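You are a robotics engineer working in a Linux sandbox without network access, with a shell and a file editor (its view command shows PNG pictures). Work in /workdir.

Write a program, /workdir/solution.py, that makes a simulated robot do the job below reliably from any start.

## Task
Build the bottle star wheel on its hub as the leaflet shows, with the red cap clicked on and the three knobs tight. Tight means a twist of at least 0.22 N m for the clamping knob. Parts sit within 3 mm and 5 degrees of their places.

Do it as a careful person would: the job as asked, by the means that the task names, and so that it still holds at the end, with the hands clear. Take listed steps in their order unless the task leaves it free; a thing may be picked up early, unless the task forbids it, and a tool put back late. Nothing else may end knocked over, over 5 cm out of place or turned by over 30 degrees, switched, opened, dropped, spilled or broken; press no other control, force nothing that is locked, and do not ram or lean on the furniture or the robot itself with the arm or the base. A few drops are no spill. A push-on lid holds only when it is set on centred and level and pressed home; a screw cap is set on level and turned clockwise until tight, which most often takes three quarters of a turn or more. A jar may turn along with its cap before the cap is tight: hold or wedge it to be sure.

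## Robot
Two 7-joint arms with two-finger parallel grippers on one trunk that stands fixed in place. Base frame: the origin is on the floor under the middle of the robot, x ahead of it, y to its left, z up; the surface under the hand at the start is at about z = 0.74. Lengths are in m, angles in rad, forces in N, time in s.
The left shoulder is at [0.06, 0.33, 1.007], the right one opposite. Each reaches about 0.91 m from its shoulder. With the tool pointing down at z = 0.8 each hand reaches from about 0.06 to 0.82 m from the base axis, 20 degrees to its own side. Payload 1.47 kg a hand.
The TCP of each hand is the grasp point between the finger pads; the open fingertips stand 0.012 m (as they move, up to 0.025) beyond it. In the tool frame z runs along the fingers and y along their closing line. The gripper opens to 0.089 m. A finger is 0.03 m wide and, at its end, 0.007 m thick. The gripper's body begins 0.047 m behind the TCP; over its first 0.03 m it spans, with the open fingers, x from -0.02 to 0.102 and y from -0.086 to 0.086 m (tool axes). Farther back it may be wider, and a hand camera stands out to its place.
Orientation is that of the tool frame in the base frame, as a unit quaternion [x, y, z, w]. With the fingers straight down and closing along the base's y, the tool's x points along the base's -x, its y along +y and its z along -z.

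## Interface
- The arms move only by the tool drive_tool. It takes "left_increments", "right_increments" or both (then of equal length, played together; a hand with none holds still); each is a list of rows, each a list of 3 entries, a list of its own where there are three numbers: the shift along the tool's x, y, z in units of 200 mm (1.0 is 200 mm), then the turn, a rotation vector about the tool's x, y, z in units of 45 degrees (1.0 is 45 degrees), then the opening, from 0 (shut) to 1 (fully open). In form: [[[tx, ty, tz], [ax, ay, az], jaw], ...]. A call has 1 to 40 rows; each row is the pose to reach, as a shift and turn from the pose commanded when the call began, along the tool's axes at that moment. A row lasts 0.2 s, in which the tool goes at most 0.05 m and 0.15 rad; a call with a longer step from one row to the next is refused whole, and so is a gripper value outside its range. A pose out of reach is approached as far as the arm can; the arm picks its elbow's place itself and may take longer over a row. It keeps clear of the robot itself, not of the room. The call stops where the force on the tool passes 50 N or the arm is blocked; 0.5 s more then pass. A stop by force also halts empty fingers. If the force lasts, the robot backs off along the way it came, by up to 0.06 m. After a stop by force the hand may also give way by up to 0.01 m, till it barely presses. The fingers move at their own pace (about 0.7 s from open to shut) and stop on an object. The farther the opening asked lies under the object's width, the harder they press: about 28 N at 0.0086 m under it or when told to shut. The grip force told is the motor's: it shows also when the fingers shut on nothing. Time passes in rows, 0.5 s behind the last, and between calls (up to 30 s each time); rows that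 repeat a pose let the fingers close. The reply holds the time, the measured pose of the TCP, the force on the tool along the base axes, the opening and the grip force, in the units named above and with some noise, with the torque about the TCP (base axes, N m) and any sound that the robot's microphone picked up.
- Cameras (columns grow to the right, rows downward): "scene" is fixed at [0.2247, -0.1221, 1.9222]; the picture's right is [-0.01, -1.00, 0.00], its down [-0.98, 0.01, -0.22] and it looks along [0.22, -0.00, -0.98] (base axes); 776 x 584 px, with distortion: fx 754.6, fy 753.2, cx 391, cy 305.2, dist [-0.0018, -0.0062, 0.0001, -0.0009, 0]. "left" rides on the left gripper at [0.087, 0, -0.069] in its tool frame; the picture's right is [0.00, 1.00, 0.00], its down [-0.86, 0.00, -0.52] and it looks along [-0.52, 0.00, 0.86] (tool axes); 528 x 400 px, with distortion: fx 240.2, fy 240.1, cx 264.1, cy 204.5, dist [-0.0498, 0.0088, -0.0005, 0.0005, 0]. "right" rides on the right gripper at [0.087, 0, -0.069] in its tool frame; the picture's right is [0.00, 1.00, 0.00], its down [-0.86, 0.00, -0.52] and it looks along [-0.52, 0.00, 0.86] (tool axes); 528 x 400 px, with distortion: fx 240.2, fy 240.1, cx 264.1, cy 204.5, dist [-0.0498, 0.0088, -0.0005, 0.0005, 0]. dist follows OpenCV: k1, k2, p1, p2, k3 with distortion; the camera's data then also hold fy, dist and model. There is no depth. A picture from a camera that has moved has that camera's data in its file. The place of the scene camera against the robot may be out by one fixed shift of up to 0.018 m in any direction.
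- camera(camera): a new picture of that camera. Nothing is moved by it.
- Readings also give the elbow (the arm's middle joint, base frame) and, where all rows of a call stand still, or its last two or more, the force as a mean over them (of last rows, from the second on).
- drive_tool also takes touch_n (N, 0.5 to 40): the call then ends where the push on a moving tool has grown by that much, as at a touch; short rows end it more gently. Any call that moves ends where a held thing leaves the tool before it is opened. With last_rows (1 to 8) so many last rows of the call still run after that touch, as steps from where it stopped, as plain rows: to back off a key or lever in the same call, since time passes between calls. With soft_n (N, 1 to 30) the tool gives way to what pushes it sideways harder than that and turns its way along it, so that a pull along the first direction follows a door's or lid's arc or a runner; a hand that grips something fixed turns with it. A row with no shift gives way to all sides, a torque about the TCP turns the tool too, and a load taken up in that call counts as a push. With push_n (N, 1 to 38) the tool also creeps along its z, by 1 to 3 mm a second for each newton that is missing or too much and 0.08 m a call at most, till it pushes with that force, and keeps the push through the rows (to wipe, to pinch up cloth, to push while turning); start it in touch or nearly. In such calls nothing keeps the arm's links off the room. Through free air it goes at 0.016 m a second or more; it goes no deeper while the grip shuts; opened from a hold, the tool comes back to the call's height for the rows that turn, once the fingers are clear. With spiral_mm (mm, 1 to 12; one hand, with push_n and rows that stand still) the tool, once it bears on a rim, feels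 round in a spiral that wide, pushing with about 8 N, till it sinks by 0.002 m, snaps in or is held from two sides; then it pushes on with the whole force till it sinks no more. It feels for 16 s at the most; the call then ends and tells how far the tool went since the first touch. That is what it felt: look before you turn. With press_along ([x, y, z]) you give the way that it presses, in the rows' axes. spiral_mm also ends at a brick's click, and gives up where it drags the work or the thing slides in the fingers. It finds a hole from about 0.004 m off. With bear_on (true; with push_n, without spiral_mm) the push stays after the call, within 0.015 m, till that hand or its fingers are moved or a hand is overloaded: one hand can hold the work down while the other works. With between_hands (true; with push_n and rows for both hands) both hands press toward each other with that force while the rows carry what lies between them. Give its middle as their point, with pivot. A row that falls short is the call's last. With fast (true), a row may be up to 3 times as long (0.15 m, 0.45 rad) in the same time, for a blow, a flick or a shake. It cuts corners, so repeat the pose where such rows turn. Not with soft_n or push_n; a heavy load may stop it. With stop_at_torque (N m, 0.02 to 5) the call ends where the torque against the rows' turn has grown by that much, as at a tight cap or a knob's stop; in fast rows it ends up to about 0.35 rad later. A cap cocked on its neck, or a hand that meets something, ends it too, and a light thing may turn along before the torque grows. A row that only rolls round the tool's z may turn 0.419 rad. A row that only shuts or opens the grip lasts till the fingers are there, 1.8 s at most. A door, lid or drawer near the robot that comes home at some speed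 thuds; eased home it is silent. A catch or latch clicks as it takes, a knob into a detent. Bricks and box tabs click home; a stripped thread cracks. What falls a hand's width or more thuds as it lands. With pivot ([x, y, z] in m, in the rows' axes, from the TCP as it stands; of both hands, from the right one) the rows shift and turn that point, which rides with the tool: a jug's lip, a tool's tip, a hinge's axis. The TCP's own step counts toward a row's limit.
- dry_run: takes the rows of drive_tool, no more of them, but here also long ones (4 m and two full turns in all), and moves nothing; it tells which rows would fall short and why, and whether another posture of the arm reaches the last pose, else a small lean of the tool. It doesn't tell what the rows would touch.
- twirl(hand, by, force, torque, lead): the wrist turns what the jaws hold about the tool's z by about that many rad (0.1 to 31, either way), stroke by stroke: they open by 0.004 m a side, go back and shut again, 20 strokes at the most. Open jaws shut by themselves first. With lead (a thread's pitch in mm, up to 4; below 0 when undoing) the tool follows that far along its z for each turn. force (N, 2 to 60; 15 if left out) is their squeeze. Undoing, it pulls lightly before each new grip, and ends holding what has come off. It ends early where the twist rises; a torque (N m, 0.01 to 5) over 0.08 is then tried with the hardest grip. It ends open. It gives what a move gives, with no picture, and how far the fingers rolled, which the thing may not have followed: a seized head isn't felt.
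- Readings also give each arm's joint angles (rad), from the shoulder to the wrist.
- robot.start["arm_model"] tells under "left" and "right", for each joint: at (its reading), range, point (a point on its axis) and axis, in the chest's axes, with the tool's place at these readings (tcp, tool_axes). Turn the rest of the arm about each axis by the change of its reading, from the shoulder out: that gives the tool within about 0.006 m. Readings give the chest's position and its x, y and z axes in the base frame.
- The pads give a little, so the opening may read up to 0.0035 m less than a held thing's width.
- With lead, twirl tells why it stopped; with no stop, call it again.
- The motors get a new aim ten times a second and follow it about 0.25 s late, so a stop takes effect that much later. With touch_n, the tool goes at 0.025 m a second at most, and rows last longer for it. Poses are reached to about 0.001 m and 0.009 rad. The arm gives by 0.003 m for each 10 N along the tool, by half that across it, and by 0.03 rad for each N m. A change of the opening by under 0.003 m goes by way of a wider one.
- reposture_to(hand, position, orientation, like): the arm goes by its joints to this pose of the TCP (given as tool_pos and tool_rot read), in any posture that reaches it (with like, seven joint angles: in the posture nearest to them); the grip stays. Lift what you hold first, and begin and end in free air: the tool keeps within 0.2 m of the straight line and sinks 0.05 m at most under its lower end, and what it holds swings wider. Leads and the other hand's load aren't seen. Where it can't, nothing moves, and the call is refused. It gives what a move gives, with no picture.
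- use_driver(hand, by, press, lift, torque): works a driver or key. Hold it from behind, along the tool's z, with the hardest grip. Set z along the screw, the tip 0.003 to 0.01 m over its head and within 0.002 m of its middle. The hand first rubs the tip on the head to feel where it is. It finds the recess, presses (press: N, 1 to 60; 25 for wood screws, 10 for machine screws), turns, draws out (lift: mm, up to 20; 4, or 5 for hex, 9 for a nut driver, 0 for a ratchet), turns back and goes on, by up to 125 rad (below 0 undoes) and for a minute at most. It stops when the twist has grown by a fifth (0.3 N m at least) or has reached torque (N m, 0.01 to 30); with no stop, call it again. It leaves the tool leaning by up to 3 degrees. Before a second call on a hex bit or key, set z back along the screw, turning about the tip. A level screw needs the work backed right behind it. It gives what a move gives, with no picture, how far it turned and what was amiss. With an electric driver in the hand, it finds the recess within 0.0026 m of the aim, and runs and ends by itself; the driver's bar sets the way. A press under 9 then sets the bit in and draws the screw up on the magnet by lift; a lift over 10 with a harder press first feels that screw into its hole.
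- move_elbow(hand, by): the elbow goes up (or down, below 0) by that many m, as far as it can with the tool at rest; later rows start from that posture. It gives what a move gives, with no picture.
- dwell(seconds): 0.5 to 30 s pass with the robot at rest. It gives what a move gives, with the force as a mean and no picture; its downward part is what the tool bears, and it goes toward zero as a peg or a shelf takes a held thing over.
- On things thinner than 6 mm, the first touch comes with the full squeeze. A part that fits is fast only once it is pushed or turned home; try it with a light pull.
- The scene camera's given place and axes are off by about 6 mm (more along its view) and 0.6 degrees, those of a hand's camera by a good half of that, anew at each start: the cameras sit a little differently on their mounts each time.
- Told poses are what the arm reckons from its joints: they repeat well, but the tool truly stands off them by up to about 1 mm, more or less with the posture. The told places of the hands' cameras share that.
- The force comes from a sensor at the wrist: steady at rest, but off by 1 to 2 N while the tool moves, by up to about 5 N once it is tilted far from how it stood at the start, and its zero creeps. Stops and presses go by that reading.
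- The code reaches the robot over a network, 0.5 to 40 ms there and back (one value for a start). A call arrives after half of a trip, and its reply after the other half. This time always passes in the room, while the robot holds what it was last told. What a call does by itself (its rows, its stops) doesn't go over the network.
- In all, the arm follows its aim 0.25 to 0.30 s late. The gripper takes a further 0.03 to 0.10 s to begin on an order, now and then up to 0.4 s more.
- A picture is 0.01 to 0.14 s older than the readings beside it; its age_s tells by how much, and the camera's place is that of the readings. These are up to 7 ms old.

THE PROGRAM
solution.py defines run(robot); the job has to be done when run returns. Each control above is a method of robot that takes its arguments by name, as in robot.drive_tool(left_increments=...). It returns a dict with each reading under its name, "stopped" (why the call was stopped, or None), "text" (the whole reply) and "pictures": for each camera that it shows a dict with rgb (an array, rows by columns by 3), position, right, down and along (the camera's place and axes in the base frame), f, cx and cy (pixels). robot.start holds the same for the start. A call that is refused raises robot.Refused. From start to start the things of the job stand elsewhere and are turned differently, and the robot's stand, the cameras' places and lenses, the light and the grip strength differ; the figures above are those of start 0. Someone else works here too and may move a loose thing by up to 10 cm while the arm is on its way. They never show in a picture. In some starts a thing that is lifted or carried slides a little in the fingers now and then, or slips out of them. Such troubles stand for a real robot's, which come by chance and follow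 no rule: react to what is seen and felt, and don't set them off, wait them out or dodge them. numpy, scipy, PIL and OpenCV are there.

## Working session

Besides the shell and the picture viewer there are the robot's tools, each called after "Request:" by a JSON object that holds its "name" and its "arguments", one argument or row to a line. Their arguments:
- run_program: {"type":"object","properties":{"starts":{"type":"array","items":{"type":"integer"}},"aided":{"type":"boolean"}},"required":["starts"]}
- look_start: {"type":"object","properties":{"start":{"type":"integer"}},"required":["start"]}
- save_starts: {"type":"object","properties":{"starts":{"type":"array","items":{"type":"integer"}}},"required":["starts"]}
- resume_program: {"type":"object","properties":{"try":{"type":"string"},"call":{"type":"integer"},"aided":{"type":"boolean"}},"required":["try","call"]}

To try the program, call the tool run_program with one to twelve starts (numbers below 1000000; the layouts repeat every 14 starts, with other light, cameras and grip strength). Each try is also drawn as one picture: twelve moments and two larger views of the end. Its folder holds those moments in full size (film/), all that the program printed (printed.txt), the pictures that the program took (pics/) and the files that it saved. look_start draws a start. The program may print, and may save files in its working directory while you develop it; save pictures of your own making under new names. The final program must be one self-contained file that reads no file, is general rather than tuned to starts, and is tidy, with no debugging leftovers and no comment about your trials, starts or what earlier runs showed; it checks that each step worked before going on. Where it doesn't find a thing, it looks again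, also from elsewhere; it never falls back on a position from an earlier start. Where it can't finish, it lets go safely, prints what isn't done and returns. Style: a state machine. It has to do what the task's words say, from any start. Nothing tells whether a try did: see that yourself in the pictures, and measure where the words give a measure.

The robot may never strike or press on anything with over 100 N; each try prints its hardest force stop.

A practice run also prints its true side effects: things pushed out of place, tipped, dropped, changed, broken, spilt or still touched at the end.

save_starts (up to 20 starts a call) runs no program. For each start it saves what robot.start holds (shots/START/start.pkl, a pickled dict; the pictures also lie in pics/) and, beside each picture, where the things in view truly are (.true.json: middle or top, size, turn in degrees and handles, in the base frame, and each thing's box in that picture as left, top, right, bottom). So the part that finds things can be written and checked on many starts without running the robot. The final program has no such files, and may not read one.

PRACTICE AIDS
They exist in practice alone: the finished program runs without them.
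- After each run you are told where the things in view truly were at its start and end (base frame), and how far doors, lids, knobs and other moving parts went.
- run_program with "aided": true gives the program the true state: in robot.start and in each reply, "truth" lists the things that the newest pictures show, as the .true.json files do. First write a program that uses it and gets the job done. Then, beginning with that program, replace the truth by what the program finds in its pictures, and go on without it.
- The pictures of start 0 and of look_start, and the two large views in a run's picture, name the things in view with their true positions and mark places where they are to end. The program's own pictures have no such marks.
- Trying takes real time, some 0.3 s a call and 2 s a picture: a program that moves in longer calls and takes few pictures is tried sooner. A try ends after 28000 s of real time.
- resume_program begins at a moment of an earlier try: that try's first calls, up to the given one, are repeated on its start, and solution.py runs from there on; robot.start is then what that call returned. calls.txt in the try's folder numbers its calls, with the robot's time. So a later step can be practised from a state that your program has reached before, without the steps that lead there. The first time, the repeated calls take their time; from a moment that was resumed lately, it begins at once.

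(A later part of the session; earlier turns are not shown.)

```bash
cd /workdir/dev/src; cat 45_bench.py
```

```text
# ---------------------------------------------------------------- knowing the table and getting about

LARGE = [PLATE, PLATE, DISC, HUB, RAIL, TRAY, RISER, RISER]
SMALL = [CAP] + [PAD] * 6 + [SPACER, WASHER, KNOB] * 3
PARTS = [PLATE, PLATE, DISC] + SMALL
ELBOW_DRIFT = 0.8     # rad that the upper arm may roll before the arm takes up a new posture


def looking_at(point, distance, yaw, tilt):
    """The tool's pose at which its camera has the point in the middle of the picture."""
    pose = tool_down((0, 0, 0), yaw * DEG, tilt * DEG)
    return shifted(pose, point - apply(pose @ CAMERA, (0, 0, distance)))


class Bench:
    """What is known of the things on the table, and the moves that go round them or look at them."""

    def __init__(self, robot):
        self.rig = Rig(robot)
        self.arms = self.rig.arms[::-1]       # the arm at work comes first
        self.things, self.fitted, self.unsure = [], [], []
        self.wall = np.zeros(centres(Finder.CELL).shape[:2], bool)
        self.top = ~self.wall
        self.ready = False

    @property
    def hub(self):
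        return next((thing for thing in self.things if thing.shape is HUB), None)

    def others(self, *left_out):
        return [thing for thing in self.things if thing not in left_out]

    def missing(self, shapes):
        shapes = list(shapes)
        for thing in self.things:
            if thing.shape in shapes:
                shapes.remove(thing.shape)
        return shapes

    def room(self, load=None):
        return Room(self.others(load), self.wall)

    def planner(self, setbacks):
        return Planner(self.arms, self.things, self.wall, self.top, setbacks)

    def seats(self):
        """The free seats of the first step of the leaflet that is not complete."""
        for seats in leaflet(self.hub.pose):
            free = [seat for seat in seats if not any(seat.bears(thing) for thing in self.fitted)]
            if free:
                return free
        return []

    def count_as_fitted(self, thing, seat):
        turn = heading(thing.pose) - heading(seat.pose)
        thing.pose = seat.pose @ about("z", turn - wrapped(turn, 2 * np.pi / len(seat.turns())))
        thing.loose = False
        self.fitted.append(thing)

    def finder(self, views, *guesses):
        """A finder that also tries whether a part has fallen into its seat."""
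        return Finder(views, self.things, [*guesses, *(Thing(seat.shape, seat.pose) for seat in self.seats())])

    # -- moving

    def use(self, arm):
        self.arms.sort(key=lambda other: other is not arm)
        self.park(self.arms[1])

    def park(self, arm):
        rest = tool_down((0.26, 0.82 * arm.side, 1.08), 150 * DEG * arm.side)
        if np.linalg.norm(twist_to(arm.pose, rest)[:3]) > 0.02:
            self.travel(arm, rest)

    def travel(self, arm, goal, points=None, load=None, floor=TRAVEL_FLOOR, then=(), pace=1.0):
        """Goes to the goal over everything, in a posture from which the arm can then go on."""
        room = self.room(load)
        points = hand_points(arm.opening, arm.jaw * FULL_OPEN) if points is None else points

        def route(start, joints, spare=0, twist=np.pi):
            path, joints = room.route(arm, start, joints, goal, points, floor, pace, spare)
            return path if path and abs(joints[2]) < twist and arm.follow(joints, then, spare) is not None else None

        if abs(arm.joints[2]) > ELBOW_DRIFT / 2 and abs(arm.joints[1]) > 0.3:
            self.rig.call("move_elbow", hand=arm.hand, by=0.3)
        path = route(arm.aim, arm.joints, 0, np.pi if load else ELBOW_DRIFT)
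        if path is None and floor > 0:
            free = arm.eased(arm.aim)
            free[2, 3] = room.height(free, points, 0.2)
            arm.drive(room.route(arm, arm.aim, arm.joints, free, points, floor, pace, 0)[0] or [shifted(arm.aim, UP * 0.025)])
            self.reposture(arm, goal, route)
            path = route(arm.aim, arm.joints)
        stopped = arm.drive(path + [goal]) if path else "there is no way there"
        if stopped:
            DEV.note("NOT ARRIVED", stopped, goal, arm.pose, arm.joints)  #dev
            raise Trouble(f"the {arm.hand} arm did not arrive: {stopped}")

    def reposture(self, arm, goal, route):
        """Takes up a posture in free air from which there is a route to the goal."""
        home = tool_down((0.36, 0.3 * arm.side, 0), 120 * DEG * arm.side)
        for stage in (arm.eased(goal, False), arm.eased(goal), arm.eased(arm.aim), home):
            stage[2, 3] = 1.06
            joints = arm.posture(stage)
            if joints is not None and route(stage, joints, SPARE / 3):
                DEV.note("reposture", arm.hand, arm.joints, joints)  #dev
                with suppress(Trouble):
                    self.rig.call("reposture_to", hand=arm.hand, position=(stage[:3, 3] - arm.offset).tolist(),
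                                  orientation=Rotation.from_matrix(stage[:3, :3]).as_quat().tolist(), like=joints.tolist())
                    arm.aim = arm.pose
                    return

    # -- looking

    def sweep(self, turn):
        """Pictures from above the whole table, each half with its own hand."""
        views = []
        for arm in self.rig.arms:
            self.use(arm)
            arm.jaw = 1.0
            across = 0.02 + 0.135 * (np.arange(7) + turn % 2 / 2)
            for x, y in [(0.56, y) for y in across[::-1]] + [(0.34, y) for y in across]:
                poses = (looking_at(np.array([x, y * arm.side, 1.03]), 0, (yaw + 40 * (turn % 3)) * arm.side, 25)
                         for yaw in (90, 140, 190))
                for pose in islice((pose for pose in poses if arm.posture(pose) is not None), 1):
                    with suppress(Trouble):
                        self.travel(arm, pose, floor=0.14)
                        views.append(arm.look())
        return views

    def views_round(self, point, styles=((0.19, 10),) * 3, arms=None):
        """Close pictures of a point from several sides, one for each distance and tilt in styles."""
        room, points = self.room(), hand_points(FULL_OPEN)

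        def station(arm, yaw, distance, tilt):
            for turn, farther in product((0, 12, -12, 25, -25), (0, 0.04, 0.08)):
                pose = looking_at(point, distance + farther, yaw * arm.side, tilt + turn)
                if (tilt + turn < 50 and pose[2, 3] > TABLE_Z + 0.08 and room.lack(apply(pose, points), TRAVEL_MARGIN) < -0.02
                        and arm.posture(pose) is not None):
                    return pose
            return None

        sides = {arm: [yaw for yaw in range(-20, 290, 30) if station(arm, yaw, *styles[0]) is not None] for arm in arms or self.arms}
        arm = max(sides, key=lambda arm: min(len(sides[arm]), 7))
        self.use(arm)
        arm.jaw = 1.0
        yaws = np.percentile(sides[arm], np.linspace(10, 90, len(styles))) if sides[arm] else []
        poses = [pose for pose in (station(arm, yaw, *style) for yaw, style in zip(yaws, styles)) if pose is not None]
        if poses and abs(arm.posture(poses[-1])[6] - arm.joints[6]) < abs(arm.posture(poses[0])[6] - arm.joints[6]):
            poses.reverse()
        views = []
        for pose in poses:
            with suppress(Trouble):
                self.travel(arm, pose)
                views.append(arm.look())
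        return views

    def find_large(self, finder, shapes):
        for shape in self.missing(shapes):
            pose, score = finder.large(shape)
            DEV.note("large", shape.name, pose, score)  #dev
            if score > (0.38 if shape is RISER else 0.3):
                self.things.append(Thing(shape, pose, shape not in FIXTURES, score))
                finder.explain(self.things[-1])

    def find_small(self, finder, where=True):
        found = finder.gather(self.missing(SMALL), where & (cv2.dilate(np.uint8(self.top), round_brush(4)) > 0))
        DEV.things("small", found)  #dev
        self.things += found
        self.unsure += finder.unsure

    def survey(self, turn):
        """Finds all that is not on the hub anew; the first time, it also sets up the cameras and arms."""
        views = self.sweep(turn)
        if not self.ready:
            self.things = []
            finder = Finder(views, [])
            self.find_large(finder, LARGE)
            if self.hub is None or self.missing([PLATE]):
                raise Trouble("the hub and a star plate are not in sight")
            self.top, self.wall = finder.ground(self.hub.middle)
            self.set_up_arms(views)
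        guesses = [thing for thing in self.things if thing.loose]
        self.things, self.unsure = [self.hub, *self.fitted], []
        finder = self.finder(views, *guesses)
        self.find_large(finder, LARGE)
        self.top, self.wall = finder.ground(self.hub.middle)
        self.find_small(finder)

    def set_up_arms(self, views):
        """Finds how each camera sits, and corrects the arms so that both have the hub at one place."""
        hub, seen = self.hub, {}
        for arm in self.arms[:]:
            self.set_up_camera(arm, views)
            close = self.views_round(hub.middle, [(0.2, 10)] * 3, [arm])
            poses = [fit(HUB, hub.pose @ about("z", turn), close, self.others(hub), doubt(5, 0.3, 3), (10, 5, 3, 2))
                     for turn in np.arange(4) * np.pi / 2]
            seen[arm], score = max(poses, key=lambda entry: entry[1])
            DEV.note("hub seen", arm.hand, len(close), seen[arm], np.array([entry[1] for entry in poses]))  #dev
            if score < 0.3:
                raise Trouble(f"the {arm.hand} camera does not make out the hub")
        first, second = seen.values()
        middle = nudged(first, twist_to(first, second) / 2)
        hub.pose = upright((*middle[:2, 3], TABLE_Z), heading(middle))
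        for arm, pose in seen.items():
            shift = hub.pose[:3, 3] - pose[:3, 3]
            arm.offset, arm.aim = arm.offset + shift, shifted(arm.aim, shift)
            for view in (view for view in views if view.hand == arm.hand):
                view.tool = shifted(view.tool, shift)
        self.ready = True

    def set_up_camera(self, arm, views):
        plate = min((thing for thing in self.things if thing.shape is PLATE),
                    key=lambda thing: np.linalg.norm(thing.middle - arm.shoulder - (0.3, 0, 0)))
        close = self.views_round(plate.middle, [(0.2, 0), (0.19, 42), (0.26, -10), (0.17, 15), (0.2, 42), (0.2, 0)], [arm])
        fitted, score = fit(PLATE, plate.pose, close, reaches=(14, 9, 5))
        wide = best_views([view for view in views if view.hand == arm.hand], plate.middle, [], 3)
        unmoved = np.linalg.norm(twist_to(plate.pose, fitted)[:3]) < 0.008
        plate.pose, score = calibrate(PLATE, fitted, close + wide * bool(unmoved))
        DEV.note("calibrated", arm.hand, len(close), score, twist_to(CAMERA, self.rig.mounts[arm.hand]) * 1e3)  #dev
        if score < 0.45:
            self.rig.mounts[arm.hand] = CAMERA
            raise Trouble(f"the {arm.hand} camera could not be set up")

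    def inspect(self, point, *guesses, large=(PLATE, PLATE, DISC)):
        """Looks closely round a point: checks the loose things there and finds missing ones."""
        point = np.r_[point[:2], np.clip(point[2], TABLE_Z + 0.015, TABLE_Z + 0.1)]
        views = self.views_round(point, [(0.23 if self.missing(large) else 0.19, 10)] * 3)
        for thing in [thing for thing in self.things if thing.loose]:
            showing = best_views(views, thing.middle, self.others(thing), 3)
            if len(showing) > 1 and np.linalg.norm((thing.middle - point)[:2]) < 0.1 + thing.shape.radius:
                pose, score = refine(thing.shape, thing.pose, showing, self.others(thing))
                DEV.note("recheck", thing.shape.name, pose, twist_to(thing.pose, pose)[:3] * 1e3, thing.merit, score)  #dev
                if score > SURE:
                    thing.pose, thing.merit = pose, score
                elif score < 0.6 * thing.merit:
                    self.things.remove(thing)
        if views:
            finder = self.finder(views, *guesses)
            self.find_large(finder, large)
            self.find_small(finder, np.linalg.norm(finder.grid - point[:2], axis=2) < 0.14)

    def find_again(self, thing):
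        """Forgets a loose thing, and looks for it round where it was."""
        self.things.remove(thing)
        known = self.things[:]
        self.inspect(thing.middle, thing)
        for found in self.others(*known):
            found.moves = thing.moves

    def correction(self, views, load):
        """The small move from where the wheel is known to be to where these views have it."""
        top = [thing for thing in self.fitted if thing.shape in (PLATE, DISC)][-1:] or [self.hub]
        pose, score = fit(top[0].shape, top[0].pose, views, self.others(top[0], load) + [load], doubt(1, 0.4, 0.7), (5, 3, 2))
        change = twist_to(top[0].pose, pose)
        DEV.note("  wheel", change * 1e3, score)  #dev
        return pose @ inverse(top[0].pose) if score > 0.45 and np.linalg.norm(change[:3]) < 0.003 else np.eye(4)
```

```bash
cd /workdir/dev/src; cat 50_build.py; cat ../devhooks.py; cat ../mk.sh ../ed.py ../lg.sh ../prep.sh
```

```text
# ---------------------------------------------------------------- the state machine

MOST_SETBACKS = 10     # since a part was last fitted
MOST_MOVES = 30        # likewise
MOST_SURVEYS = 10
PAD_MIDDLE = frame((0, 0, 0.018))     # where the fingers squeeze a part, along the tool's axes
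KNOB_TORQUE = 0.35     # N m, safely over the 0.22 that count as tight
KNOB_PITCH = 1.5       # mm


def grip_doubt(tool, pose, spreads):
    """A prior for a held thing, from spreads along and about the tool's axes in mm and degrees."""
    back, lever = tool[:3, :3].T, (tool @ PAD_MIDDLE - pose)[:3, 3]
    link = np.block([[back, back @ np.cross(lever, np.eye(3))], [np.zeros((3, 3)), back]])
    return link.T @ np.diag(1 / (np.array(spreads) * ([MM] * 3 + [DEG] * 3)) ** 2) @ link


class Builder:
    """Each state is a method that does one step, checks it and returns the next state."""

    def __init__(self, robot):
        self.bench = Bench(robot)
        self.plan = self.load = self.source = None     # the move in hand, the part held, and where it lay
        self.surveys = self.setbacks = self.moves = 0

    @property
    def arm(self):
        return self.bench.arms[0]

    def run(self, state):
        while state:
            try:
                DEV.note("==", state.__name__)  #dev
                state = state()
            except Exception as trouble:
                DEV.note("TROUBLE", trouble, "" if isinstance(trouble, Trouble) else _tb.format_exc())  #dev
                print(f"Setback: {trouble}.")
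                self.setbacks += 1
                state = self.recover

    # -- finding and choosing

    def survey(self):
        if self.surveys == MOST_SURVEYS:
            return self.finish
        self.surveys += 1
        self.bench.survey(self.surveys - 1)
        return self.examine

    def examine(self):
        """A close look at each part that is doubtful or not upright, and wherever a missing one may be."""
        bench = self.bench
        for thing in [thing for thing in bench.things if thing.loose and thing.shape in SMALL]:
            if thing in bench.things and (thing.merit < SURE or lean(thing.pose) > 12 * DEG):
                DEV.note("examine", thing.shape.name, thing.pose, thing.merit)  #dev
                bench.find_again(thing)
        for spot in bench.unsure[:6]:
            if bench.missing(SMALL):
                DEV.note("examine spot", spot, [s.name for s in bench.missing(SMALL)])  #dev
                bench.inspect(np.r_[spot, TABLE_Z])
        DEV.things("KNOWN", bench.things)  #dev
        return self.survey if bench.missing(PARTS) and self.surveys == 1 else self.choose

    def choose(self):
        bench, self.plan = self.bench, None
        DEV.snapshot(self)  #dev
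        seats, self.moves = bench.seats(), self.moves + 1
        if not seats or self.moves > MOST_MOVES or len(bench.fitted) >= STOP_AFTER:
            return self.finish
        parts = [thing for thing in bench.things if thing.loose and thing.shape is seats[0].shape]
        if not parts:
            return self.survey
        for thing, seat in product(parts, seats):
            if seat.bears(thing) and thing.merit > SURE and thing.shape not in (CAP, KNOB):
                return self.fitted(thing, seat)
        self.plan = bench.planner(self.setbacks).next_move(seats)
        DEV.note("PLAN", self.plan.arm.hand, self.plan.thing.shape.name, self.plan.thing.pose, "->", self.plan.goal, "seat" if self.plan.seat else "table", "w", self.plan.width * 1e3, "droop", self.plan.droop / DEG, "tool", self.plan.thing.pose @ self.plan.hold, "tilt", np.degrees(np.arcsin((self.plan.thing.pose @ self.plan.hold)[2, 0])))  #dev
        return self.approach

    def fitted(self, thing, seat):
        self.bench.count_as_fitted(thing, seat)
        self.plan, self.setbacks, self.moves = None, 0, 0
        return self.uncover if thing.shape is PLATE and self.source is not None else self.choose

    def uncover(self):
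        """A star plate may have hidden the riser that it lay on."""
        if self.bench.missing([RISER, RISER]):
            self.bench.inspect(self.source[:3, 3], large=[RISER, RISER])
        return self.choose

    # -- taking a part

    def approach(self):
        """Goes over the part and makes sure of its place."""
        bench, plan = self.bench, self.plan
        arm, thing = plan.arm, plan.thing
        bench.use(arm)
        arm.jaw = (plan.opening + 0.03) / FULL_OPEN
        beside, *across = plan.lookout
        bench.travel(arm, beside, then=across + line(across[-1], thing.pose @ plan.hold, 0.02, 0.1) + plan.way)
        views, others = [arm.look()], bench.others(thing)
        if arm.drive(across + across[-1:]):
            raise Trouble(f"the hand met something over the {thing.shape.name}")
        views.append(arm.look())
        fits = [fit(thing.shape, thing.pose @ about("z", turn * DEG), views, others, doubt(3, 0.7, 5), (8, 4, 2))
                for turn in (range(-30, 30, 10) if thing.shape is DISC else [0])]
        pose = max(fits, key=lambda entry: entry[1])[0]
        score, change = merit(thing.shape, pose, views[1:], others), twist_to(thing.pose, pose)
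        DEV.note("  seen", change * 1e3, score, np.array([entry[1] for entry in fits]))  #dev
        if score < 0.33:
            raise Trouble(f"the {thing.shape.name} is not where it was")
        thing.pose = pose
        lack = bench.room(thing).lack(apply(pose @ plan.hold, hand_points(plan.opening)), 0)
        as_planned = np.linalg.norm(change[:3]) < 0.005 and abs(change[5]) < 15 * DEG and lack < 2 * MM
        return self.grip if as_planned else self.choose

    def grip(self):
        plan, arm = self.plan, self.arm
        grip = plan.thing.pose @ plan.hold
        way = way_out(grip)
        arm.slide(shifted(grip, way * (arm.aim[2, 3] - grip[2, 3]) / way[2]), 0.01, rest=1, jaw=plan.opening)
        stopped = arm.slide(grip, 0.005, rest=1, touch_n=6)
        if plan.thing.shape is WASHER and plan.hold[2, 3] > fingertip(plan.width) and not stopped:
            arm.slide(shifted(grip, -UP * 0.006), 0.001, touch_n=3)     # it lies flat: down to what it lies on
        if stopped and arm.pose[2, 3] > grip[2, 3] + 1.5 * MM:
            DEV.feel("  blocked", arm, stopped)  #dev
            raise Trouble(f"the fingers met something on the way down to the {plan.thing.shape.name}")
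        arm.set_jaws(0)
        DEV.feel("  gripped", arm, stopped)  #dev
        if not -0.005 < arm.opening - plan.width < 0.0045:
            raise Trouble(f"the fingers did not close on the {plan.thing.shape.name} as they should")
        landed = inverse(grip) @ arm.pose
        plan.hold = plan.hold @ frame(landed[:3, 3] * (1, 0, 1))
        self.load, self.source, self.bench.rig.heard = plan.thing, plan.thing.pose, ""
        if plan.thing.shape in (CAP, KNOB) and plan.seat and plan.seat.bears(plan.thing, plan.seat.entry):
            return self.press_cap if plan.thing.shape is CAP else self.screw_knob
        return self.tip_plate if plan.thing.shape is PLATE else self.lift

    def lift(self):
        plan, arm = self.plan, self.arm
        self.carry(line(arm.aim, shifted(arm.aim, UP * 0.03), 0.008, 0.1))
        self.measure_hold(arm.look(), (0.6, 0.5, 0.6, 0.4, 1.2, 0.7))
        return self.align if plan.seat else self.set_down

    def carry(self, path, **options):
        stopped = self.arm.drive(path + path[-1:], **options)
        if stopped:
            DEV.feel("  carry", self.arm, stopped)  #dev
            raise Trouble(f"the {self.load.shape.name} was held up or lost on its way")

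    def measure_hold(self, view, spreads=(0.3, 0.3, 0.4, 0.2, 0.5, 0.4)):
        """Finds how the part sits in the fingers; it may have slid or turned there."""
        plan, shape = self.plan, self.load.shape
        if self.arm.opening < plan.width - 0.006:
            raise Trouble(f"the {shape.name} slipped out of the fingers")
        held = inverse(plan.hold)
        guesses = [(view.tool @ held, spreads, 0.1)]
        guesses += [(shifted(view.tool @ PAD_MIDDLE @ about("y", turn * DEG) @ inverse(PAD_MIDDLE) @ held, -UP * drop * MM),
                     (2, 0.5, 4, 0.5, 10, 1.5), 0) for drop, turn in product((0, 6), (0, -15, 15))]
        found = []
        for guess, widths, bonus in guesses:
            pose, score = fit(shape, guess, [view], (), grip_doubt(view.tool, guess, widths), (6, 3, 2))
            found.append((score + bonus, pose))
            if found[0][0] > 0.72:
                break
        score, pose = max(found, key=lambda entry: entry[0])
        DEV.note("  hold", twist_to(held, inverse(view.tool) @ pose) * 1e3, np.array([entry[0] for entry in found]))  #dev
        if score < 0.3:
            raise Trouble(f"the {shape.name} does not show in the fingers")
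        self.load.pose, plan.hold = pose, inverse(pose) @ view.tool

    # -- setting a part down on the table

    def set_down(self):
        bench, plan, arm, thing = self.bench, self.plan, self.arm, self.load
        above = shifted(plan.goal, UP * 0.02) @ plan.hold
        bench.travel(arm, above, plan.points(), thing, then=[plan.goal @ plan.hold])
        with suppress(Trouble):
            self.measure_hold(arm.look())
        arm.slide(shifted(plan.goal, UP * 0.008) @ plan.hold, 0.01)
        stopped = arm.slide(shifted(plan.goal, -UP * 0.01) @ plan.hold, 0.002, touch_n=3)
        DEV.feel("  landed", arm, stopped)  #dev
        DEV.note("  above table", (arm.pose @ inverse(plan.hold))[2, 3] * 1e3 - plan.goal[2, 3] * 1e3)  #dev
        thing.moves += 1
        thing.pose = plan.goal
        if lean(thing.pose) > 12 * DEG:
            return self.look_again
        self.let_go()
        views, others = [arm.look()], bench.others(thing)
        pose = fit(thing.shape, thing.pose, views, others, doubt(3, 0.5, 15, 0.7), (8, 4, 2))[0]
        score = merit(thing.shape, pose, views, others)
        DEV.note("  set down", twist_to(thing.pose, pose) * 1e3, score)  #dev
        if score < SURE:
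            return self.look_again
        thing.pose = pose
        return self.choose

    def let_go(self):
        """Opens the fingers, and rises until they are clear of everything."""
        arm, self.load = self.arm, None
        arm.set_jaws(max(self.plan.opening, arm.opening))
        lack = self.bench.room().lack(apply(arm.aim, hand_points(self.plan.opening + 0.03)), 8)
        arm.slide(shifted(arm.aim, UP * max(lack + 0.012, 0.035)), 0.012)
        arm.drive([arm.aim] * 2, jaw=self.plan.opening + 0.03)

    # -- fitting a small part

    def align(self):
        """Brings the part over its seat."""
        bench, plan, arm = self.bench, self.plan, self.arm
        above = shifted(plan.goal, UP * (plan.seat.entry - plan.seat.drop + 0.008)) @ plan.hold
        bench.travel(arm, above, plan.points(), self.load, then=line(above, plan.goal @ plan.hold, 0.02, 0.1))
        return self.insert

    def insert(self):
        """Measures the part and its seat in one picture, and lowers it; if it sticks, feels its way."""
        bench, plan, arm, shape = self.bench, self.plan, self.arm, self.load.shape
        depth = plan.seat.entry - plan.seat.drop
        for attempt in range(4):
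            view = arm.look()
            self.measure_hold(view)
            correction = bench.correction([view], self.load)
            entry, goal = (correction @ shifted(plan.goal, UP * rise) @ plan.hold for rise in (depth + 0.003, 0))
            arm.settle(entry)
            stopped = arm.slide(shifted(arm.aim, (goal - entry)[:3, 3]), 0.004, rest=1, touch_n=8)
            DEV.feel("  inserted", arm, stopped)  #dev
            DEV.note("  short", twist_to(goal, arm.pose) * 1e3)  #dev
            allowed = {CAP: 0.007, KNOB: 0.009}.get(shape, 0.002)
            if arm.pose[2, 3] - goal[2, 3] > allowed and shape is not WASHER:
                if arm.pose[2, 3] - goal[2, 3] < depth - 0.006:
                    arm.push(18, 8, soft_n=3)
                elif attempt:
                    arm.push(10, 2, spiral_mm=3)
                DEV.note("  short", twist_to(goal, arm.pose) * 1e3)  #dev
            seated = arm.pose[2, 3] - goal[2, 3] < allowed + 0.001
            if seated and shape is WASHER:
                self.measure_hold(arm.look())
                seated = lean(self.load.pose) < 8 * DEG and self.load.pose[2, 3] < plan.goal[2, 3] + 0.005
            if seated:
                return {CAP: self.press_cap, KNOB: self.screw_knob}.get(shape, self.release)
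            self.carry(line(arm.aim, shifted(arm.aim, UP * (entry[2, 3] + 0.005 - arm.aim[2, 3])), 0.006, 0.1))
        raise Trouble(f"the {shape.name} does not go onto its seat")

    def release(self):
        self.plan.thing.pose = frame(self.plan.seat.pose[:3, 3], self.plan.goal[:3, :3])
        self.let_go()
        return self.check

    def press_cap(self):
        """Presses the cap until it clicks; if no click is heard, a light pull tells whether it is fast."""
        arm = self.arm
        for newtons in (25, 35):
            arm.push(newtons, 8)
            if any(sound in self.bench.rig.heard for sound in ("snap", "click")):
                return self.release
        if arm.slide(shifted(arm.aim, UP * 0.005), 0.001, touch_n=5):
            return self.release
        raise Trouble("the red cap did not click on")

    def screw_knob(self):
        """Turns the knob till it is tight and down on its seat; if it binds higher up, backs it off."""
        plan, arm, seat = self.plan, self.arm, self.plan.seat.pose[:3, 3]
        plan.thing.pose, self.load, by = shifted(plan.goal, UP * 0.005), None, 10.4
        for _ in range(12):
            stopped = self.bench.rig.call("twirl", hand=arm.hand, by=by, force=20, torque=KNOB_TORQUE, lead=np.copysign(KNOB_PITCH, by))
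            DEV.feel("  twirled", arm, stopped)  #dev
            arm.aim, by = arm.pose, 10.4
            arm.drive([arm.aim] * 2, jaw=plan.width + 0.018)
            top = tool_down(seat + UP * KNOB.height, heading(arm.pose) + np.pi)
            if "rose to the torque" in (stopped or ""):
                if self.feel_down_to(top) < 0.003:
                    self.let_go()
                    return self.fitted(plan.thing, plan.seat)
                by = -2 * np.pi
            arm.settle(shifted(top, UP * (fingertip(plan.width) - 0.0055)), 0.6 * MM)
        raise Trouble("the knob does not come tight on its seat")

    def feel_down_to(self, top):
        """How much higher than this pose the shut fingertips meet something."""
        arm, opening, touch = self.arm, self.arm.opening, shifted(top, UP * fingertip(0))
        arm.slide(shifted(touch, UP * 0.016), 0.008, rest=1)
        arm.set_jaws(0)
        stopped = arm.slide(shifted(touch, -UP * 0.004), 0.0015, touch_n=4)
        height = arm.pose[2, 3] - touch[2, 3]
        DEV.feel("  felt top %.1f" % (height * 1e3), arm, stopped)  #dev
        arm.slide(shifted(touch, UP * 0.016), 0.008, rest=1)
        arm.set_jaws(opening)
        return height

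    def check(self):
        """Sees that the part sits on its seat."""
        bench, thing = self.bench, self.plan.thing
        views, others = [self.arm.look()], bench.others(thing)
        for closer in (False, True):
            views = bench.views_round(thing.middle) if closer else views
            expected = bench.correction(views, thing) @ thing.pose
            pose = fit(thing.shape, expected, views, others, doubt(0.7, 1, 10, 2), (5, 3, 2))[0]
            score, error = merit(thing.shape, pose, views, others), twist_to(expected, pose)
            DEV.note("  CHECK", thing.shape.name, error * 1e3, score)  #dev
            if score > 0.33 and np.linalg.norm(error[:3]) < 0.0025 and np.linalg.norm(error[3:5]) < 4 * DEG:
                return self.fitted(thing, self.plan.seat)
        raise Trouble(f"the {thing.shape.name} does not sit on its seat")

    # -- fitting a star plate

    def measure_swivel(self, view, swivels):
        """Finds how the plate sits in the fingers; gives how far it has swivelled there, if that shows."""
        plan = self.plan
        if self.arm.opening < 0.015:
            raise Trouble("the star plate slipped out of the fingers")
        found = []
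        for swivel in swivels:
            guess = view.tool @ inverse(plan.hold) @ drooped(swivel * DEG)
            found.append(fit(PLATE, guess, [view], (), grip_doubt(view.tool, guess, (4, 1, 4, 1, 8, 2)), (24, 12, 6, 3, 2)))
            if found[-1][1] > 0.55:
                break
        pose, score = max(found, key=lambda entry: entry[1])
        hold = inverse(pose) @ view.tool
        swivel = turn_of((hold @ inverse(plan.hold))[:3, :3])[1]
        DEV.note("  swivel", swivel / DEG, twist_to(plan.hold, drooped(swivel) @ hold) * 1e3, np.array([entry[1] for entry in found]), "op", self.arm.opening * 1e3)  #dev
        if score < 0.3:
            return None
        self.load.pose, plan.hold = pose, drooped(swivel) @ hold
        return swivel

    def on_stud_tops(self):
        return shifted(self.plan.goal, UP * (TABLE_Z + STUD_TOP - self.plan.goal[2, 3]))

    def tip_plate(self):
        self.carry(tipping(self.bench.room(self.load), self.source, self.plan.hold, self.plan.droop))
        self.measure_swivel(self.arm.look(), range(0, int(85 - self.plan.droop / DEG), 8))
        return self.level_plate

    def level_plate(self):
        bench, plan, arm = self.bench, self.plan, self.arm
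        down = levelling(self.on_stud_tops(), plan.hold, plan.droop, 60 * DEG - plan.droop)
        bench.travel(arm, down[0], hanging_points(plan.hold, plan.droop), self.load, 0, down, 0.6)
        swivel = self.measure_swivel(arm.look(), range(0, int(85 - plan.droop / DEG), 8))
        swivel = max(60 * DEG - plan.droop, 0 if swivel is None else swivel + 5 * DEG)
        self.carry(levelling(self.on_stud_tops(), plan.hold, plan.droop, swivel), touch_n=12)
        return self.lower_plate

    def lower_plate(self):
        plan, arm = self.plan, self.arm
        for attempt in range(4):
            if self.measure_swivel(arm.look(), (0, 4, -4, 8)) is None:
                raise Trouble("the star plate does not show in the fingers")
            entry, goal = shifted(self.on_stud_tops(), UP * MM) @ plan.hold, plan.goal @ plan.hold
            arm.settle(entry)
            stopped = arm.slide(shifted(arm.aim, (goal - entry)[:3, 3]), 0.004, rest=1, touch_n=12)
            DEV.feel("  lowered", arm, stopped)  #dev
            DEV.note("  short", twist_to(goal, arm.pose) * 1e3)  #dev
            if arm.pose[2, 3] < (goal[2, 3] + 0.005 if attempt < 2 else entry[2, 3] - 0.016):
                return self.release
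            self.carry(line(arm.aim, shifted(arm.aim, UP * (entry[2, 3] - arm.aim[2, 3])), 0.004, 0.1))
        raise Trouble("the star plate does not go onto the studs")

    # -- setbacks and the end

    def recover(self):
        """Frees the hand, and goes on with a new look at the part that was being handled."""
        if self.load:
            with suppress(Trouble):
                self.arm.set_jaws(0)
            if self.arm.opening > 0.002:
                return self.put_back
            self.load.pose, self.load = self.arm.pose @ inverse(self.plan.hold), None
        if self.setbacks > MOST_SETBACKS:
            return self.finish
        return self.look_again if self.plan else self.survey

    def put_back(self):
        """Returns the part to where it lay; a second time, or a plate on the studs, it lowers it in place."""
        bench, plan, arm, thing = self.bench, self.plan, self.arm, self.load
        source, self.source = self.source, None
        thing.pose = arm.pose @ inverse(plan.hold)
        if source is not None and thing.shape is not PLATE:
            plan.goal, plan.seat = source, None
            return self.set_down
        if source is not None and not plan.seat.bears(thing, plan.seat.entry + 0.01):
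            way = tipping(bench.room(thing), source, plan.hold, plan.droop)[::-1] + [source @ plan.hold]
            bench.travel(arm, way[0], hanging_points(plan.hold, plan.droop), thing, 0, way, 0.6)
            arm.drive(way + way[-1:], touch_n=12)
        else:
            self.load = None
            arm.slide(shifted(arm.aim, UP * (TABLE_Z - arm.aim[2, 3])), 0.005, touch_n=5)
        thing.pose = arm.pose @ inverse(plan.hold)
        return self.look_again

    def look_again(self):
        """Looks for the part round where it was last, and then over the whole table."""
        thing, fell = self.plan.thing, self.plan.thing.middle[2] > TABLE_Z + 0.06
        self.let_go()
        self.plan = None
        self.bench.find_again(thing)
        lost = self.bench.missing([thing.shape] * PARTS.count(thing.shape))
        return self.survey if lost or fell and thing.shape is PLATE else self.choose

    def finish(self):
        """Takes the hands out of the way, and tells how things stand."""
        bench = self.bench
        with suppress(Trouble):
            if self.plan:
                self.let_go()
        for arm in bench.arms:
            with suppress(Trouble):
                bench.park(arm)
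        left = Counter(shape.name for shape in PARTS) - Counter(thing.shape.name for thing in bench.fitted)
        print("Not fitted: " + ", ".join(f"{count} x {name}" for name, count in left.items()) if left else "The star wheel is built.")


def run(robot):
    builder = Builder(robot)
    builder.run(builder.survey)


# ---- dev hooks (not in the final program)
import pickle as _pickle, time as _time, base64 as _b64, zlib as _zlib, traceback as _tb
np.set_printoptions(precision=2, suppress=True, linewidth=220)
def _show(T): return np.r_[T[:3, 3] * 1000, np.degrees([heading(T), lean(T)])].round(1)
class _Dev:
    calls = 0; clock = 0; log = None; t0 = _time.time()
    def fmt(self, a):
        if isinstance(a, np.ndarray) and a.shape == (4, 4): return ' '.join(str(_show(a)).split())
        if isinstance(a, np.ndarray): return ' '.join(str(a).split())
        if isinstance(a, (float, np.floating)): return '%.3g' % a
        return str(a)
    def note(self, *a):
        if self.log is None: self.log = open('log.txt', 'w')
        self.log.write('%d %.0f ' % (self.calls, self.clock) + ' '.join(self.fmt(x) for x in a) + '\n'); self.log.flush()
    def things(self, tag, things):
        for t in things: self.note(tag, t.shape.name, t.pose, t.merit)
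    def called(self, rig, control, arm=None):
        self.calls += 1
        if arm:
            with open('views.txt', 'a') as f: f.write(' '.join(map(str, [self.calls, arm.opening, *arm.offset, *arm.joints])) + '\n')
        if control != 'camera':
            r = rig.readings; self.clock = r['clock']
            extra = [l[:400] for l in r['text'].split('\n') if l.strip() and 'joints allow' not in l and not l.startswith(('left_', 'right_', 'clock', 'chest', 'stopped in'))]
            if extra: self.note('    TEXT', control, extra, [k for k in r if 'joints allow' not in k and not k.startswith(('left_', 'right_', 'clock', 'chest', 'stopped', 'text', 'pictures'))])
    def feel(self, tag, arm, why=None):
        self.note(tag, arm.pose[:3, 3] * 1e3, 'F', arm.reading('contact_force'), 'Tq', arm.reading('wrist_torque'), 'op %.1f' % (arm.opening * 1e3), arm.reading('grasp_force'), why and why[:90])
    def snapshot(self, b):
        be = b.bench; idx = lambda t: be.things.index(t)
        s = dict(things=[(t.shape.name, t.pose, t.loose, t.merit, t.moves) for t in be.things], fitted=[idx(t) for t in be.fitted], wall=np.packbits(be.wall), top=np.packbits(be.top),
                 mounts=dict(be.rig.mounts), arms=[(a.hand, a.aim, a.jaw, a.offset) for a in be.arms], calls=self.calls, unsure=be.unsure,
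                 start={k: be.rig.robot.start[k] for k in ('arm_model', 'chest position', 'chest axes')}, extra={k: v for k, v in vars(b).items() if isinstance(v, (int, float, bool))})
        _pickle.dump(s, open('state_%04d.pkl' % self.calls, 'wb'))
    def restore(self, robot, blob):
        s = _pickle.loads(_zlib.decompress(_b64.b64decode(blob)))
        for k, v in s['start'].items(): robot.start[k] = v
        b = Builder(robot); be = b.bench; shapes = {x.name: x for x in LARGE + SMALL}
        for n, p, l, m, mv in s['things']:
            be.things.append(Thing(shapes[n], p, l, m)); be.things[-1].moves = mv; be.things[-1].pose = p
        be.fitted += [be.things[i] for i in s['fitted']]
        un = lambda x: np.unpackbits(x)[:be.wall.size].reshape(be.wall.shape) > 0
        be.wall, be.top, be.unsure = un(s['wall']), un(s['top']), s['unsure']
        be.ready = True; be.rig.mounts.update(s['mounts']); by = {a.hand: a for a in be.arms}
        be.arms[:] = [by[a[0]] for a in s['arms']]
        for h, aim, jaw, off in s['arms']: by[h].aim, by[h].jaw, by[h].offset = aim, jaw, off
        vars(b).update(s['extra']); self.calls = s['calls']
        return b
DEV = _Dev()
#!/bin/bash
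# mk.sh [STOP_AFTER] [state.pkl] : dev build.  mk.sh final : build without dev lines
cd /workdir
if [ "$1" = final ]; then cat dev/src/*.py | grep -v '#dev$' | sed 's/ or len(bench.fitted) >= STOP_AFTER//' > solution.py
else
cat dev/src/*.py dev/devhooks.py > solution.py
echo "STOP_AFTER = ${1:-99}; MOST_SETBACKS = ${TROUBLES:-4}; MOST_SURVEYS = ${SURVEYS:-3}" >> solution.py
python3 - "$2" "$3" >> solution.py <<'PY'
import sys,zlib,base64
blob=base64.b64encode(zlib.compress(open(sys.argv[1],'rb').read())).decode() if sys.argv[1] else None
print(f'BLOB = {blob!r}')
if sys.argv[2]: print(open(sys.argv[2]).read())
else: print('''
def run(robot):
    b = DEV.restore(robot, BLOB) if BLOB else Builder(robot)
    try: b.run(b.choose if BLOB else b.survey)
    except Exception:
        DEV.note("CRASH", _tb.format_exc()); print("CRASH", _tb.format_exc()[-600:])
    print("fitted", len(b.bench.fitted), "real %.0f cpu %.0f" % (_time.time() - DEV.t0, _time.process_time()))
''')
PY
fi
python3 -m py_compile solution.py && echo built $(wc -l < solution.py)
H,S,V,F,A,P,B,U=['/workdir/dev/src/'+n+'.py' for n in '00_head 10_shapes 20_vision 25_finder 30_arm 40_plan 45_bench 50_build'.split()]
def sub(path, old, new):
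    s=open(path).read()
    assert s.count(old)==1, (path, s.count(old), old[:60])
    open(path,'w').write(s.replace(old,new))
def between(path,a,b,new):
    s=open(path).read(); assert s.count(a)==1,(path,a,s.count(a)); i=s.index(a); j=s.index(b,i) if b else len(s)
    open(path,'w').write(s[:i]+new+s[j:])
#!/bin/bash
# lg.sh RUNGLOB [egrep pattern] : log without noise
for d in /workdir/runs/$1; do echo "--- $(basename $d)"; grep -v -E '^[0-9]+ [0-9]+ (==|large|small|KNOWN|recheck)' $d/log.txt | grep -E "${2:-.}" | cut -c1-${3:-200}; done
#!/bin/bash
# prep.sh script args... : split args over two processes
export OMP_NUM_THREADS=1 OPENBLAS_NUM_THREADS=1; cd /workdir; s=$1; shift; a=(); b=(); i=0
for x in "$@"; do if (( i++ % 2 )); then b+=($x); else a+=($x); fi; done
python3 $s "${a[@]}" > /tmp/o1 2>&1 & python3 $s "${b[@]}" > /tmp/o2 2>&1; wait; cat /tmp/o1 /tmp/o2 | tr -s ' '
```

```bash
cd /workdir; cat dev/simplan.py; cat dev/cand.py; cat dev/t53.py; cat dev/replay.py dev/rv.py; tail -30 /tmp/bash_jobs.1000/66b017ec7fac/stdout
```

```text
_n=__name__; __name__='x'; exec(open('/workdir/dev/replay.py').read()); __name__=_n
class FakeRobot:
    def __init__(s,L): s.start=pickle.load(open(f'/workdir/shots/{L}/start.pkl','rb'))
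def bench_of(L):
    f=[f for f in glob.glob('/workdir/dev/cache/r_*.pkl') if int(f[-6:-4])%14==L][0]; T,top,wall=pickle.load(open(f,'rb'))
    b=Bench(FakeRobot(L)); b.things=[Thing(SHAPES[n],p,l,m) for n,p,l,m in T]; b.top,b.wall=top,wall; return b
tl=lambda T:'%.0f'%np.degrees(np.arctan2(T[2,0],-T[2,2]))
def simulate(L,b=None,stop=None):
    b=b or bench_of(L); out=[]; T0=time.time()
    while len(out)<45:
        seats=b.seats()
        if not seats or seats[0].shape is stop: break
        if not any(t.loose and t.shape is seats[0].shape for t in b.things): out.append('MISSING '+seats[0].shape.name); break
        t0=time.time()
        try: plan=b.planner(0).next_move(seats)
        except Trouble as e: out.append('FAIL '+str(e)+str([show(t.pose).round() for t in b.things if t.loose and t.shape is seats[0].shape])); break
        t=plan.thing; b.arms.sort(key=lambda a:a is not plan.arm)
        d=f'{plan.arm.hand[0].upper()}:{t.shape.name.split()[-1]}'
        if t.shape is PLATE:
            d+='(D%.0f psi%.0f%s)'%(plan.droop/DEG,heading(plan.goal)/DEG,' out' if plan.hold[0,0]>0 else '')
            if lean(t.pose)<2*DEG and t.pose[2,3]>0.752 and b.missing([RISER]*2): b.things.append(Thing(RISER,upright((*t.pose[:2,3],TABLE_Z))))
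        elif not plan.seat: d+='[%.0f>%.0f w%.0f tilt %s>%s %s to %s]'%(lean(t.pose)/DEG,lean(plan.goal)/DEG,plan.width/MM,tl(t.pose@plan.hold),tl(plan.goal@plan.hold),(t.middle[:2]*100).round().astype(int),(plan.goal[:2,3]*100).round().astype(int))
        elif t.shape is PAD: d+='%.0f'%(plan.width/MM)
        if time.time()-t0>4: d+='<%.0fs>'%(time.time()-t0)
        out.append(d)
        if plan.seat: t.pose=plan.goal; b.count_as_fitted(t,plan.seat)
        else: t.pose=plan.goal; t.moves+=1
    print(L," ".join(o for o in out if "(" in o or "FAIL" in o or "MISS" in o or "<" in o or '[' in o),len(out),'%.0fs'%(time.time()-T0),flush=True); return b
if __name__=='__main__':
  for L in map(int,sys.argv[1:]): simulate(L)
def state_bench(run,call=9999):
    import zlib,base64
    R=Run(run); f=R.dir+'/state_%04d.pkl'%max(c for c in R.states if c<=call)
    return DEV.restore(FakeRobot(R.start%14),base64.b64encode(zlib.compress(open(f,'rb').read()))).bench
# candidates for spacers/knobs in first sweeps, with features
_n=__name__; __name__='x'; exec(open('/workdir/dev/simplan.py').read())
def feats(t,views,others):
    ins=[];lum=[]
    for v in views:
        m=silhouette(t,v); 
        for o in others:
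            if o.shape is PAD and np.linalg.norm(o.middle-v.camera[:3,3])<np.linalg.norm(t.middle-v.camera[:3,3]): m&=~silhouette(o,v)
        inner=(cv2.erode(m,round_brush(1))>0)&(v.clear>0); ring=(cv2.dilate(m,round_brush(5))>cv2.dilate(m,round_brush(2)))&(v.clear>0)
        if inner.sum()>30 and ring.sum()>30:
            ins.append(v.paints[inner]); y=v.tones[...,0]; lum.append((np.median(y[inner])/np.median(y[ring]),np.std(y[inner])/np.median(y[ring])))
    p=np.concatenate(ins) if ins else np.zeros(1); lum=np.array(lum or [(1,0)])
    return np.r_[[np.mean(p==PAINTS.index(n)) for n in ('dark','grey','bright','wood')],np.median(lum,0)]
for name in sys.argv[1:]:
    R=Run(name); V,hub=sweep_views(R); F,things=large_of(V,hub); top,wall=F.ground(hub.middle); where=cv2.dilate(np.uint8(top),round_brush(4))>0
    F.gather([s for s in SMALL if s not in (SPACER,KNOB)],where)
    truth=[t for t in bench_of(R.start%14).things if t.shape in (SPACER,KNOB)]; out=[]
    for n,spot in enumerate(islice(F.spots((SPACER,KNOB),where),24)):
        t=F.small([SPACER,KNOB],spot); ev=0
        near=[x for x in truth if np.linalg.norm(x.middle[:2]-spot)<0.025]
        if t is None: out.append((n,spot,None,bool(near))); continue
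        true=[x for x in truth if x.shape is t.shape and np.linalg.norm(x.middle-t.middle)<0.012]
        out.append((n,spot,t.shape.name,t.pose,t.merit,feats(t,best_views(V,t.middle,F.known,5),F.known),bool(true),bool(near)))
        if true and t.merit>LIKELY: F.explain(t); truth.remove(true[0])
    pickle.dump((out,[(t.shape.name,t.middle) for t in truth]),open(f'/workdir/dev/cache/c_{name}.pkl','wb')); print(name,len(out),'unfound',[(t.shape.name,(t.middle*1e3).round()) for t in truth],flush=True)
_n=__name__; __name__='x'; exec(open('/workdir/dev/simplan.py').read())
b=state_bench('021_start53',351); L=b.rig.arms[0]
for z in (0.783,0.83,0.87,0.9):
    for yaw in (0,90,180):
        g=tool_down((0.228,0.279,z),yaw*DEG); L.limits[3,1]+=1; j=L.posture(g); L.limits[3,1]-=1; print(z,yaw,j)
simulate(11,b)
# offline replay of the survey's finder on a run's sweep pictures
exec(open('/workdir/dev/rv.py').read())
import resource,re
def rss(): return resource.getrusage(resource.RUSAGE_SELF).ru_maxrss//1024
def nums(l): return [np.array(x.split(),float) for x in re.findall(r'\[([^\]]*)\]',l)]
def sweep_views(R):
    """sweep views with mounts and offsets from the log, and the hub"""
    first=R.lines(' large ')[0][0]; V=[R.view(c) for c in R.files if c<=first]
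    for c,l in R.lines('calibrated'): R.mounts[l.split()[3]]=nudged(CAMERA,nums(l)[0]*1e-3)
    seen={l.split()[4]:nums(l)[0][:3]*1e-3 for c,l in R.lines('hub seen')}; hub=np.r_[np.mean(list(seen.values()),0)[:2],0.74]
    for v in V: v.tool=shifted(v.tool,hub-seen.get(v.hand,hub))
    return V,Thing(HUB,upright(hub))
def large_of(V,hub):
    F=Finder(V,[hub]); things=[hub]
    for sh in (PLATE,PLATE,DISC,RAIL,TRAY,RISER,RISER):
        P,m=F.large(sh)
        if m>0.35: things.append(Thing(sh,P,sh not in FIXTURES,m)); F.explain(things[-1])
    return F,things
if __name__=='__main__':
  for name in sys.argv[1:]:
    R=Run(name); V,hub=sweep_views(R); t0=time.time(); F,things=large_of(V,hub)
    top,wall=F.ground(hub.middle)
    things+=F.gather(SMALL,cv2.dilate(np.uint8(top),round_brush(4))>0)
    print(name,rss(),'%.0fs'%(time.time()-t0),' '.join('%s:%.2f'%(t.shape.name[:3],t.merit) for t in things),flush=True)
    pickle.dump(([(t.shape.name,t.pose,t.loose,t.merit) for t in things],top,wall),open(f'/workdir/dev/cache/r_{name}.pkl','wb'))
exec(open('/workdir/dev/ld.py').read())
SHAPES={x.name:x for x in LARGE+SMALL}
HUBS={0:(.53,-.15),3:(.53,-.15),4:(.53,-.15),1:(.53,-.25),2:(.53,-.05),7:(.53,-.05),10:(.53,-.05),5:(.58,0),6:(.58,-.2),13:(.58,-.2),8:(.58,-.05),9:(.53,0),11:(.48,-.1),12:(.63,-.15)}
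class Run:
    def __init__(s,name):
        s.dir=glob.glob(f'/workdir/runs/{name}')[0]; s.start=int(s.dir.split('start')[-1]); s.hub=upright((*HUBS[s.start%14],0.74))
        fs=[f for f in glob.glob(s.dir+'/pics/*.png') if not f.split('/')[-1].startswith('000')]; fs.sort(key=lambda f:int(f.split('/')[-1].split('_')[0]))
        s.log=open(s.dir+'/log.txt').read().split('\n'); s.meta={}
        try:
            with open(s.dir+'/views.txt') as f: s.meta={int(l.split()[0]):np.array(l.split()[1:],float) for l in f}
        except OSError: pass
        calls=sorted(s.meta) or [int(l.split()[0]) for l in open(s.dir+'/calls.txt') if 'camera' in l]
        s.files=dict(zip(calls,fs[len(fs)-len(calls):])); s.mounts={h:CAMERA for h in HANDS}
        s.states=sorted(int(f[-8:-4]) for f in glob.glob(s.dir+'/state_*.pkl'))
    def view(s,call,opening=0.0889):
        f=s.files[call]; p=json.load(open(f[:-4]+'.json')); p['rgb']=cv2.imread(f)[...,::-1]
        v=View(p,f[:-4].split('_')[-1],s.meta[call][0] if call in s.meta else opening,s.mounts,s.meta[call][1:4] if call in s.meta else 0); v.call=call; return v
    def state(s,call):
        st=pickle.load(open(s.dir+'/state_%04d.pkl'%max(c for c in s.states if c<=call),'rb')); th=[]
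        for n,p,l,m,mv in st['things']: th.append(Thing(SHAPES[n],p,l,m)); th[-1].pose=p
        st['T']=th; st['F']=[th[i] for i in st['fitted']]; return st
    def lines(s,word): return [(int(l.split()[0]),l) for l in s.log if word in l]
#!/bin/bash
# prep.sh script args... : split args over two processes
export OMP_NUM_THREADS=1 OPENBLAS_NUM_THREADS=1; cd /workdir; s=$1; shift; a=(); b=(); i=0
for x in "$@"; do if (( i++ % 2 )); then b+=($x); else a+=($x); fi; done
python3 $s "${a[@]}" > /tmp/o1 2>&1 & python3 $s "${b[@]}" > /tmp/o2 2>&1; wait; cat /tmp/o1 /tmp/o2 | tr -s ' '
r_017_start15.pkl r_017_start16.pkl r_017_start18.pkl r_017_start19.pkl r_017_start20.pkl r_019_start28.pkl r_019_start31.pkl r_019_start35.pkl r_019_start36.pkl r_019_start37.pkl r_019_start38.pkl r_019_start39.pkl r_019_start40.pkl r_019_start41.pkl 019_start36 24 unfound []
019_start28 24 unfound []
019_start39 24 unfound []
019_start31 24 unfound []
019_start35 24 unfound []
019_start40 24 unfound []
019_start41 24 unfound []
020_start47 24 unfound []
020_start42 24 unfound []
020_start49 24 unfound []
020_start45 24 unfound []
020_start50 24 unfound []
020_start52 24 unfound []
021_start51 24 unfound []
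020_start54 24 unfound []
021_start53 24 unfound [('knob', array([ 259., -250.,  765.]))]
021_start44 24 unfound []
021_start55 24 unfound []
021_start56 24 unfound []
021_start63 24 unfound []
021_start68 24 unfound []
```

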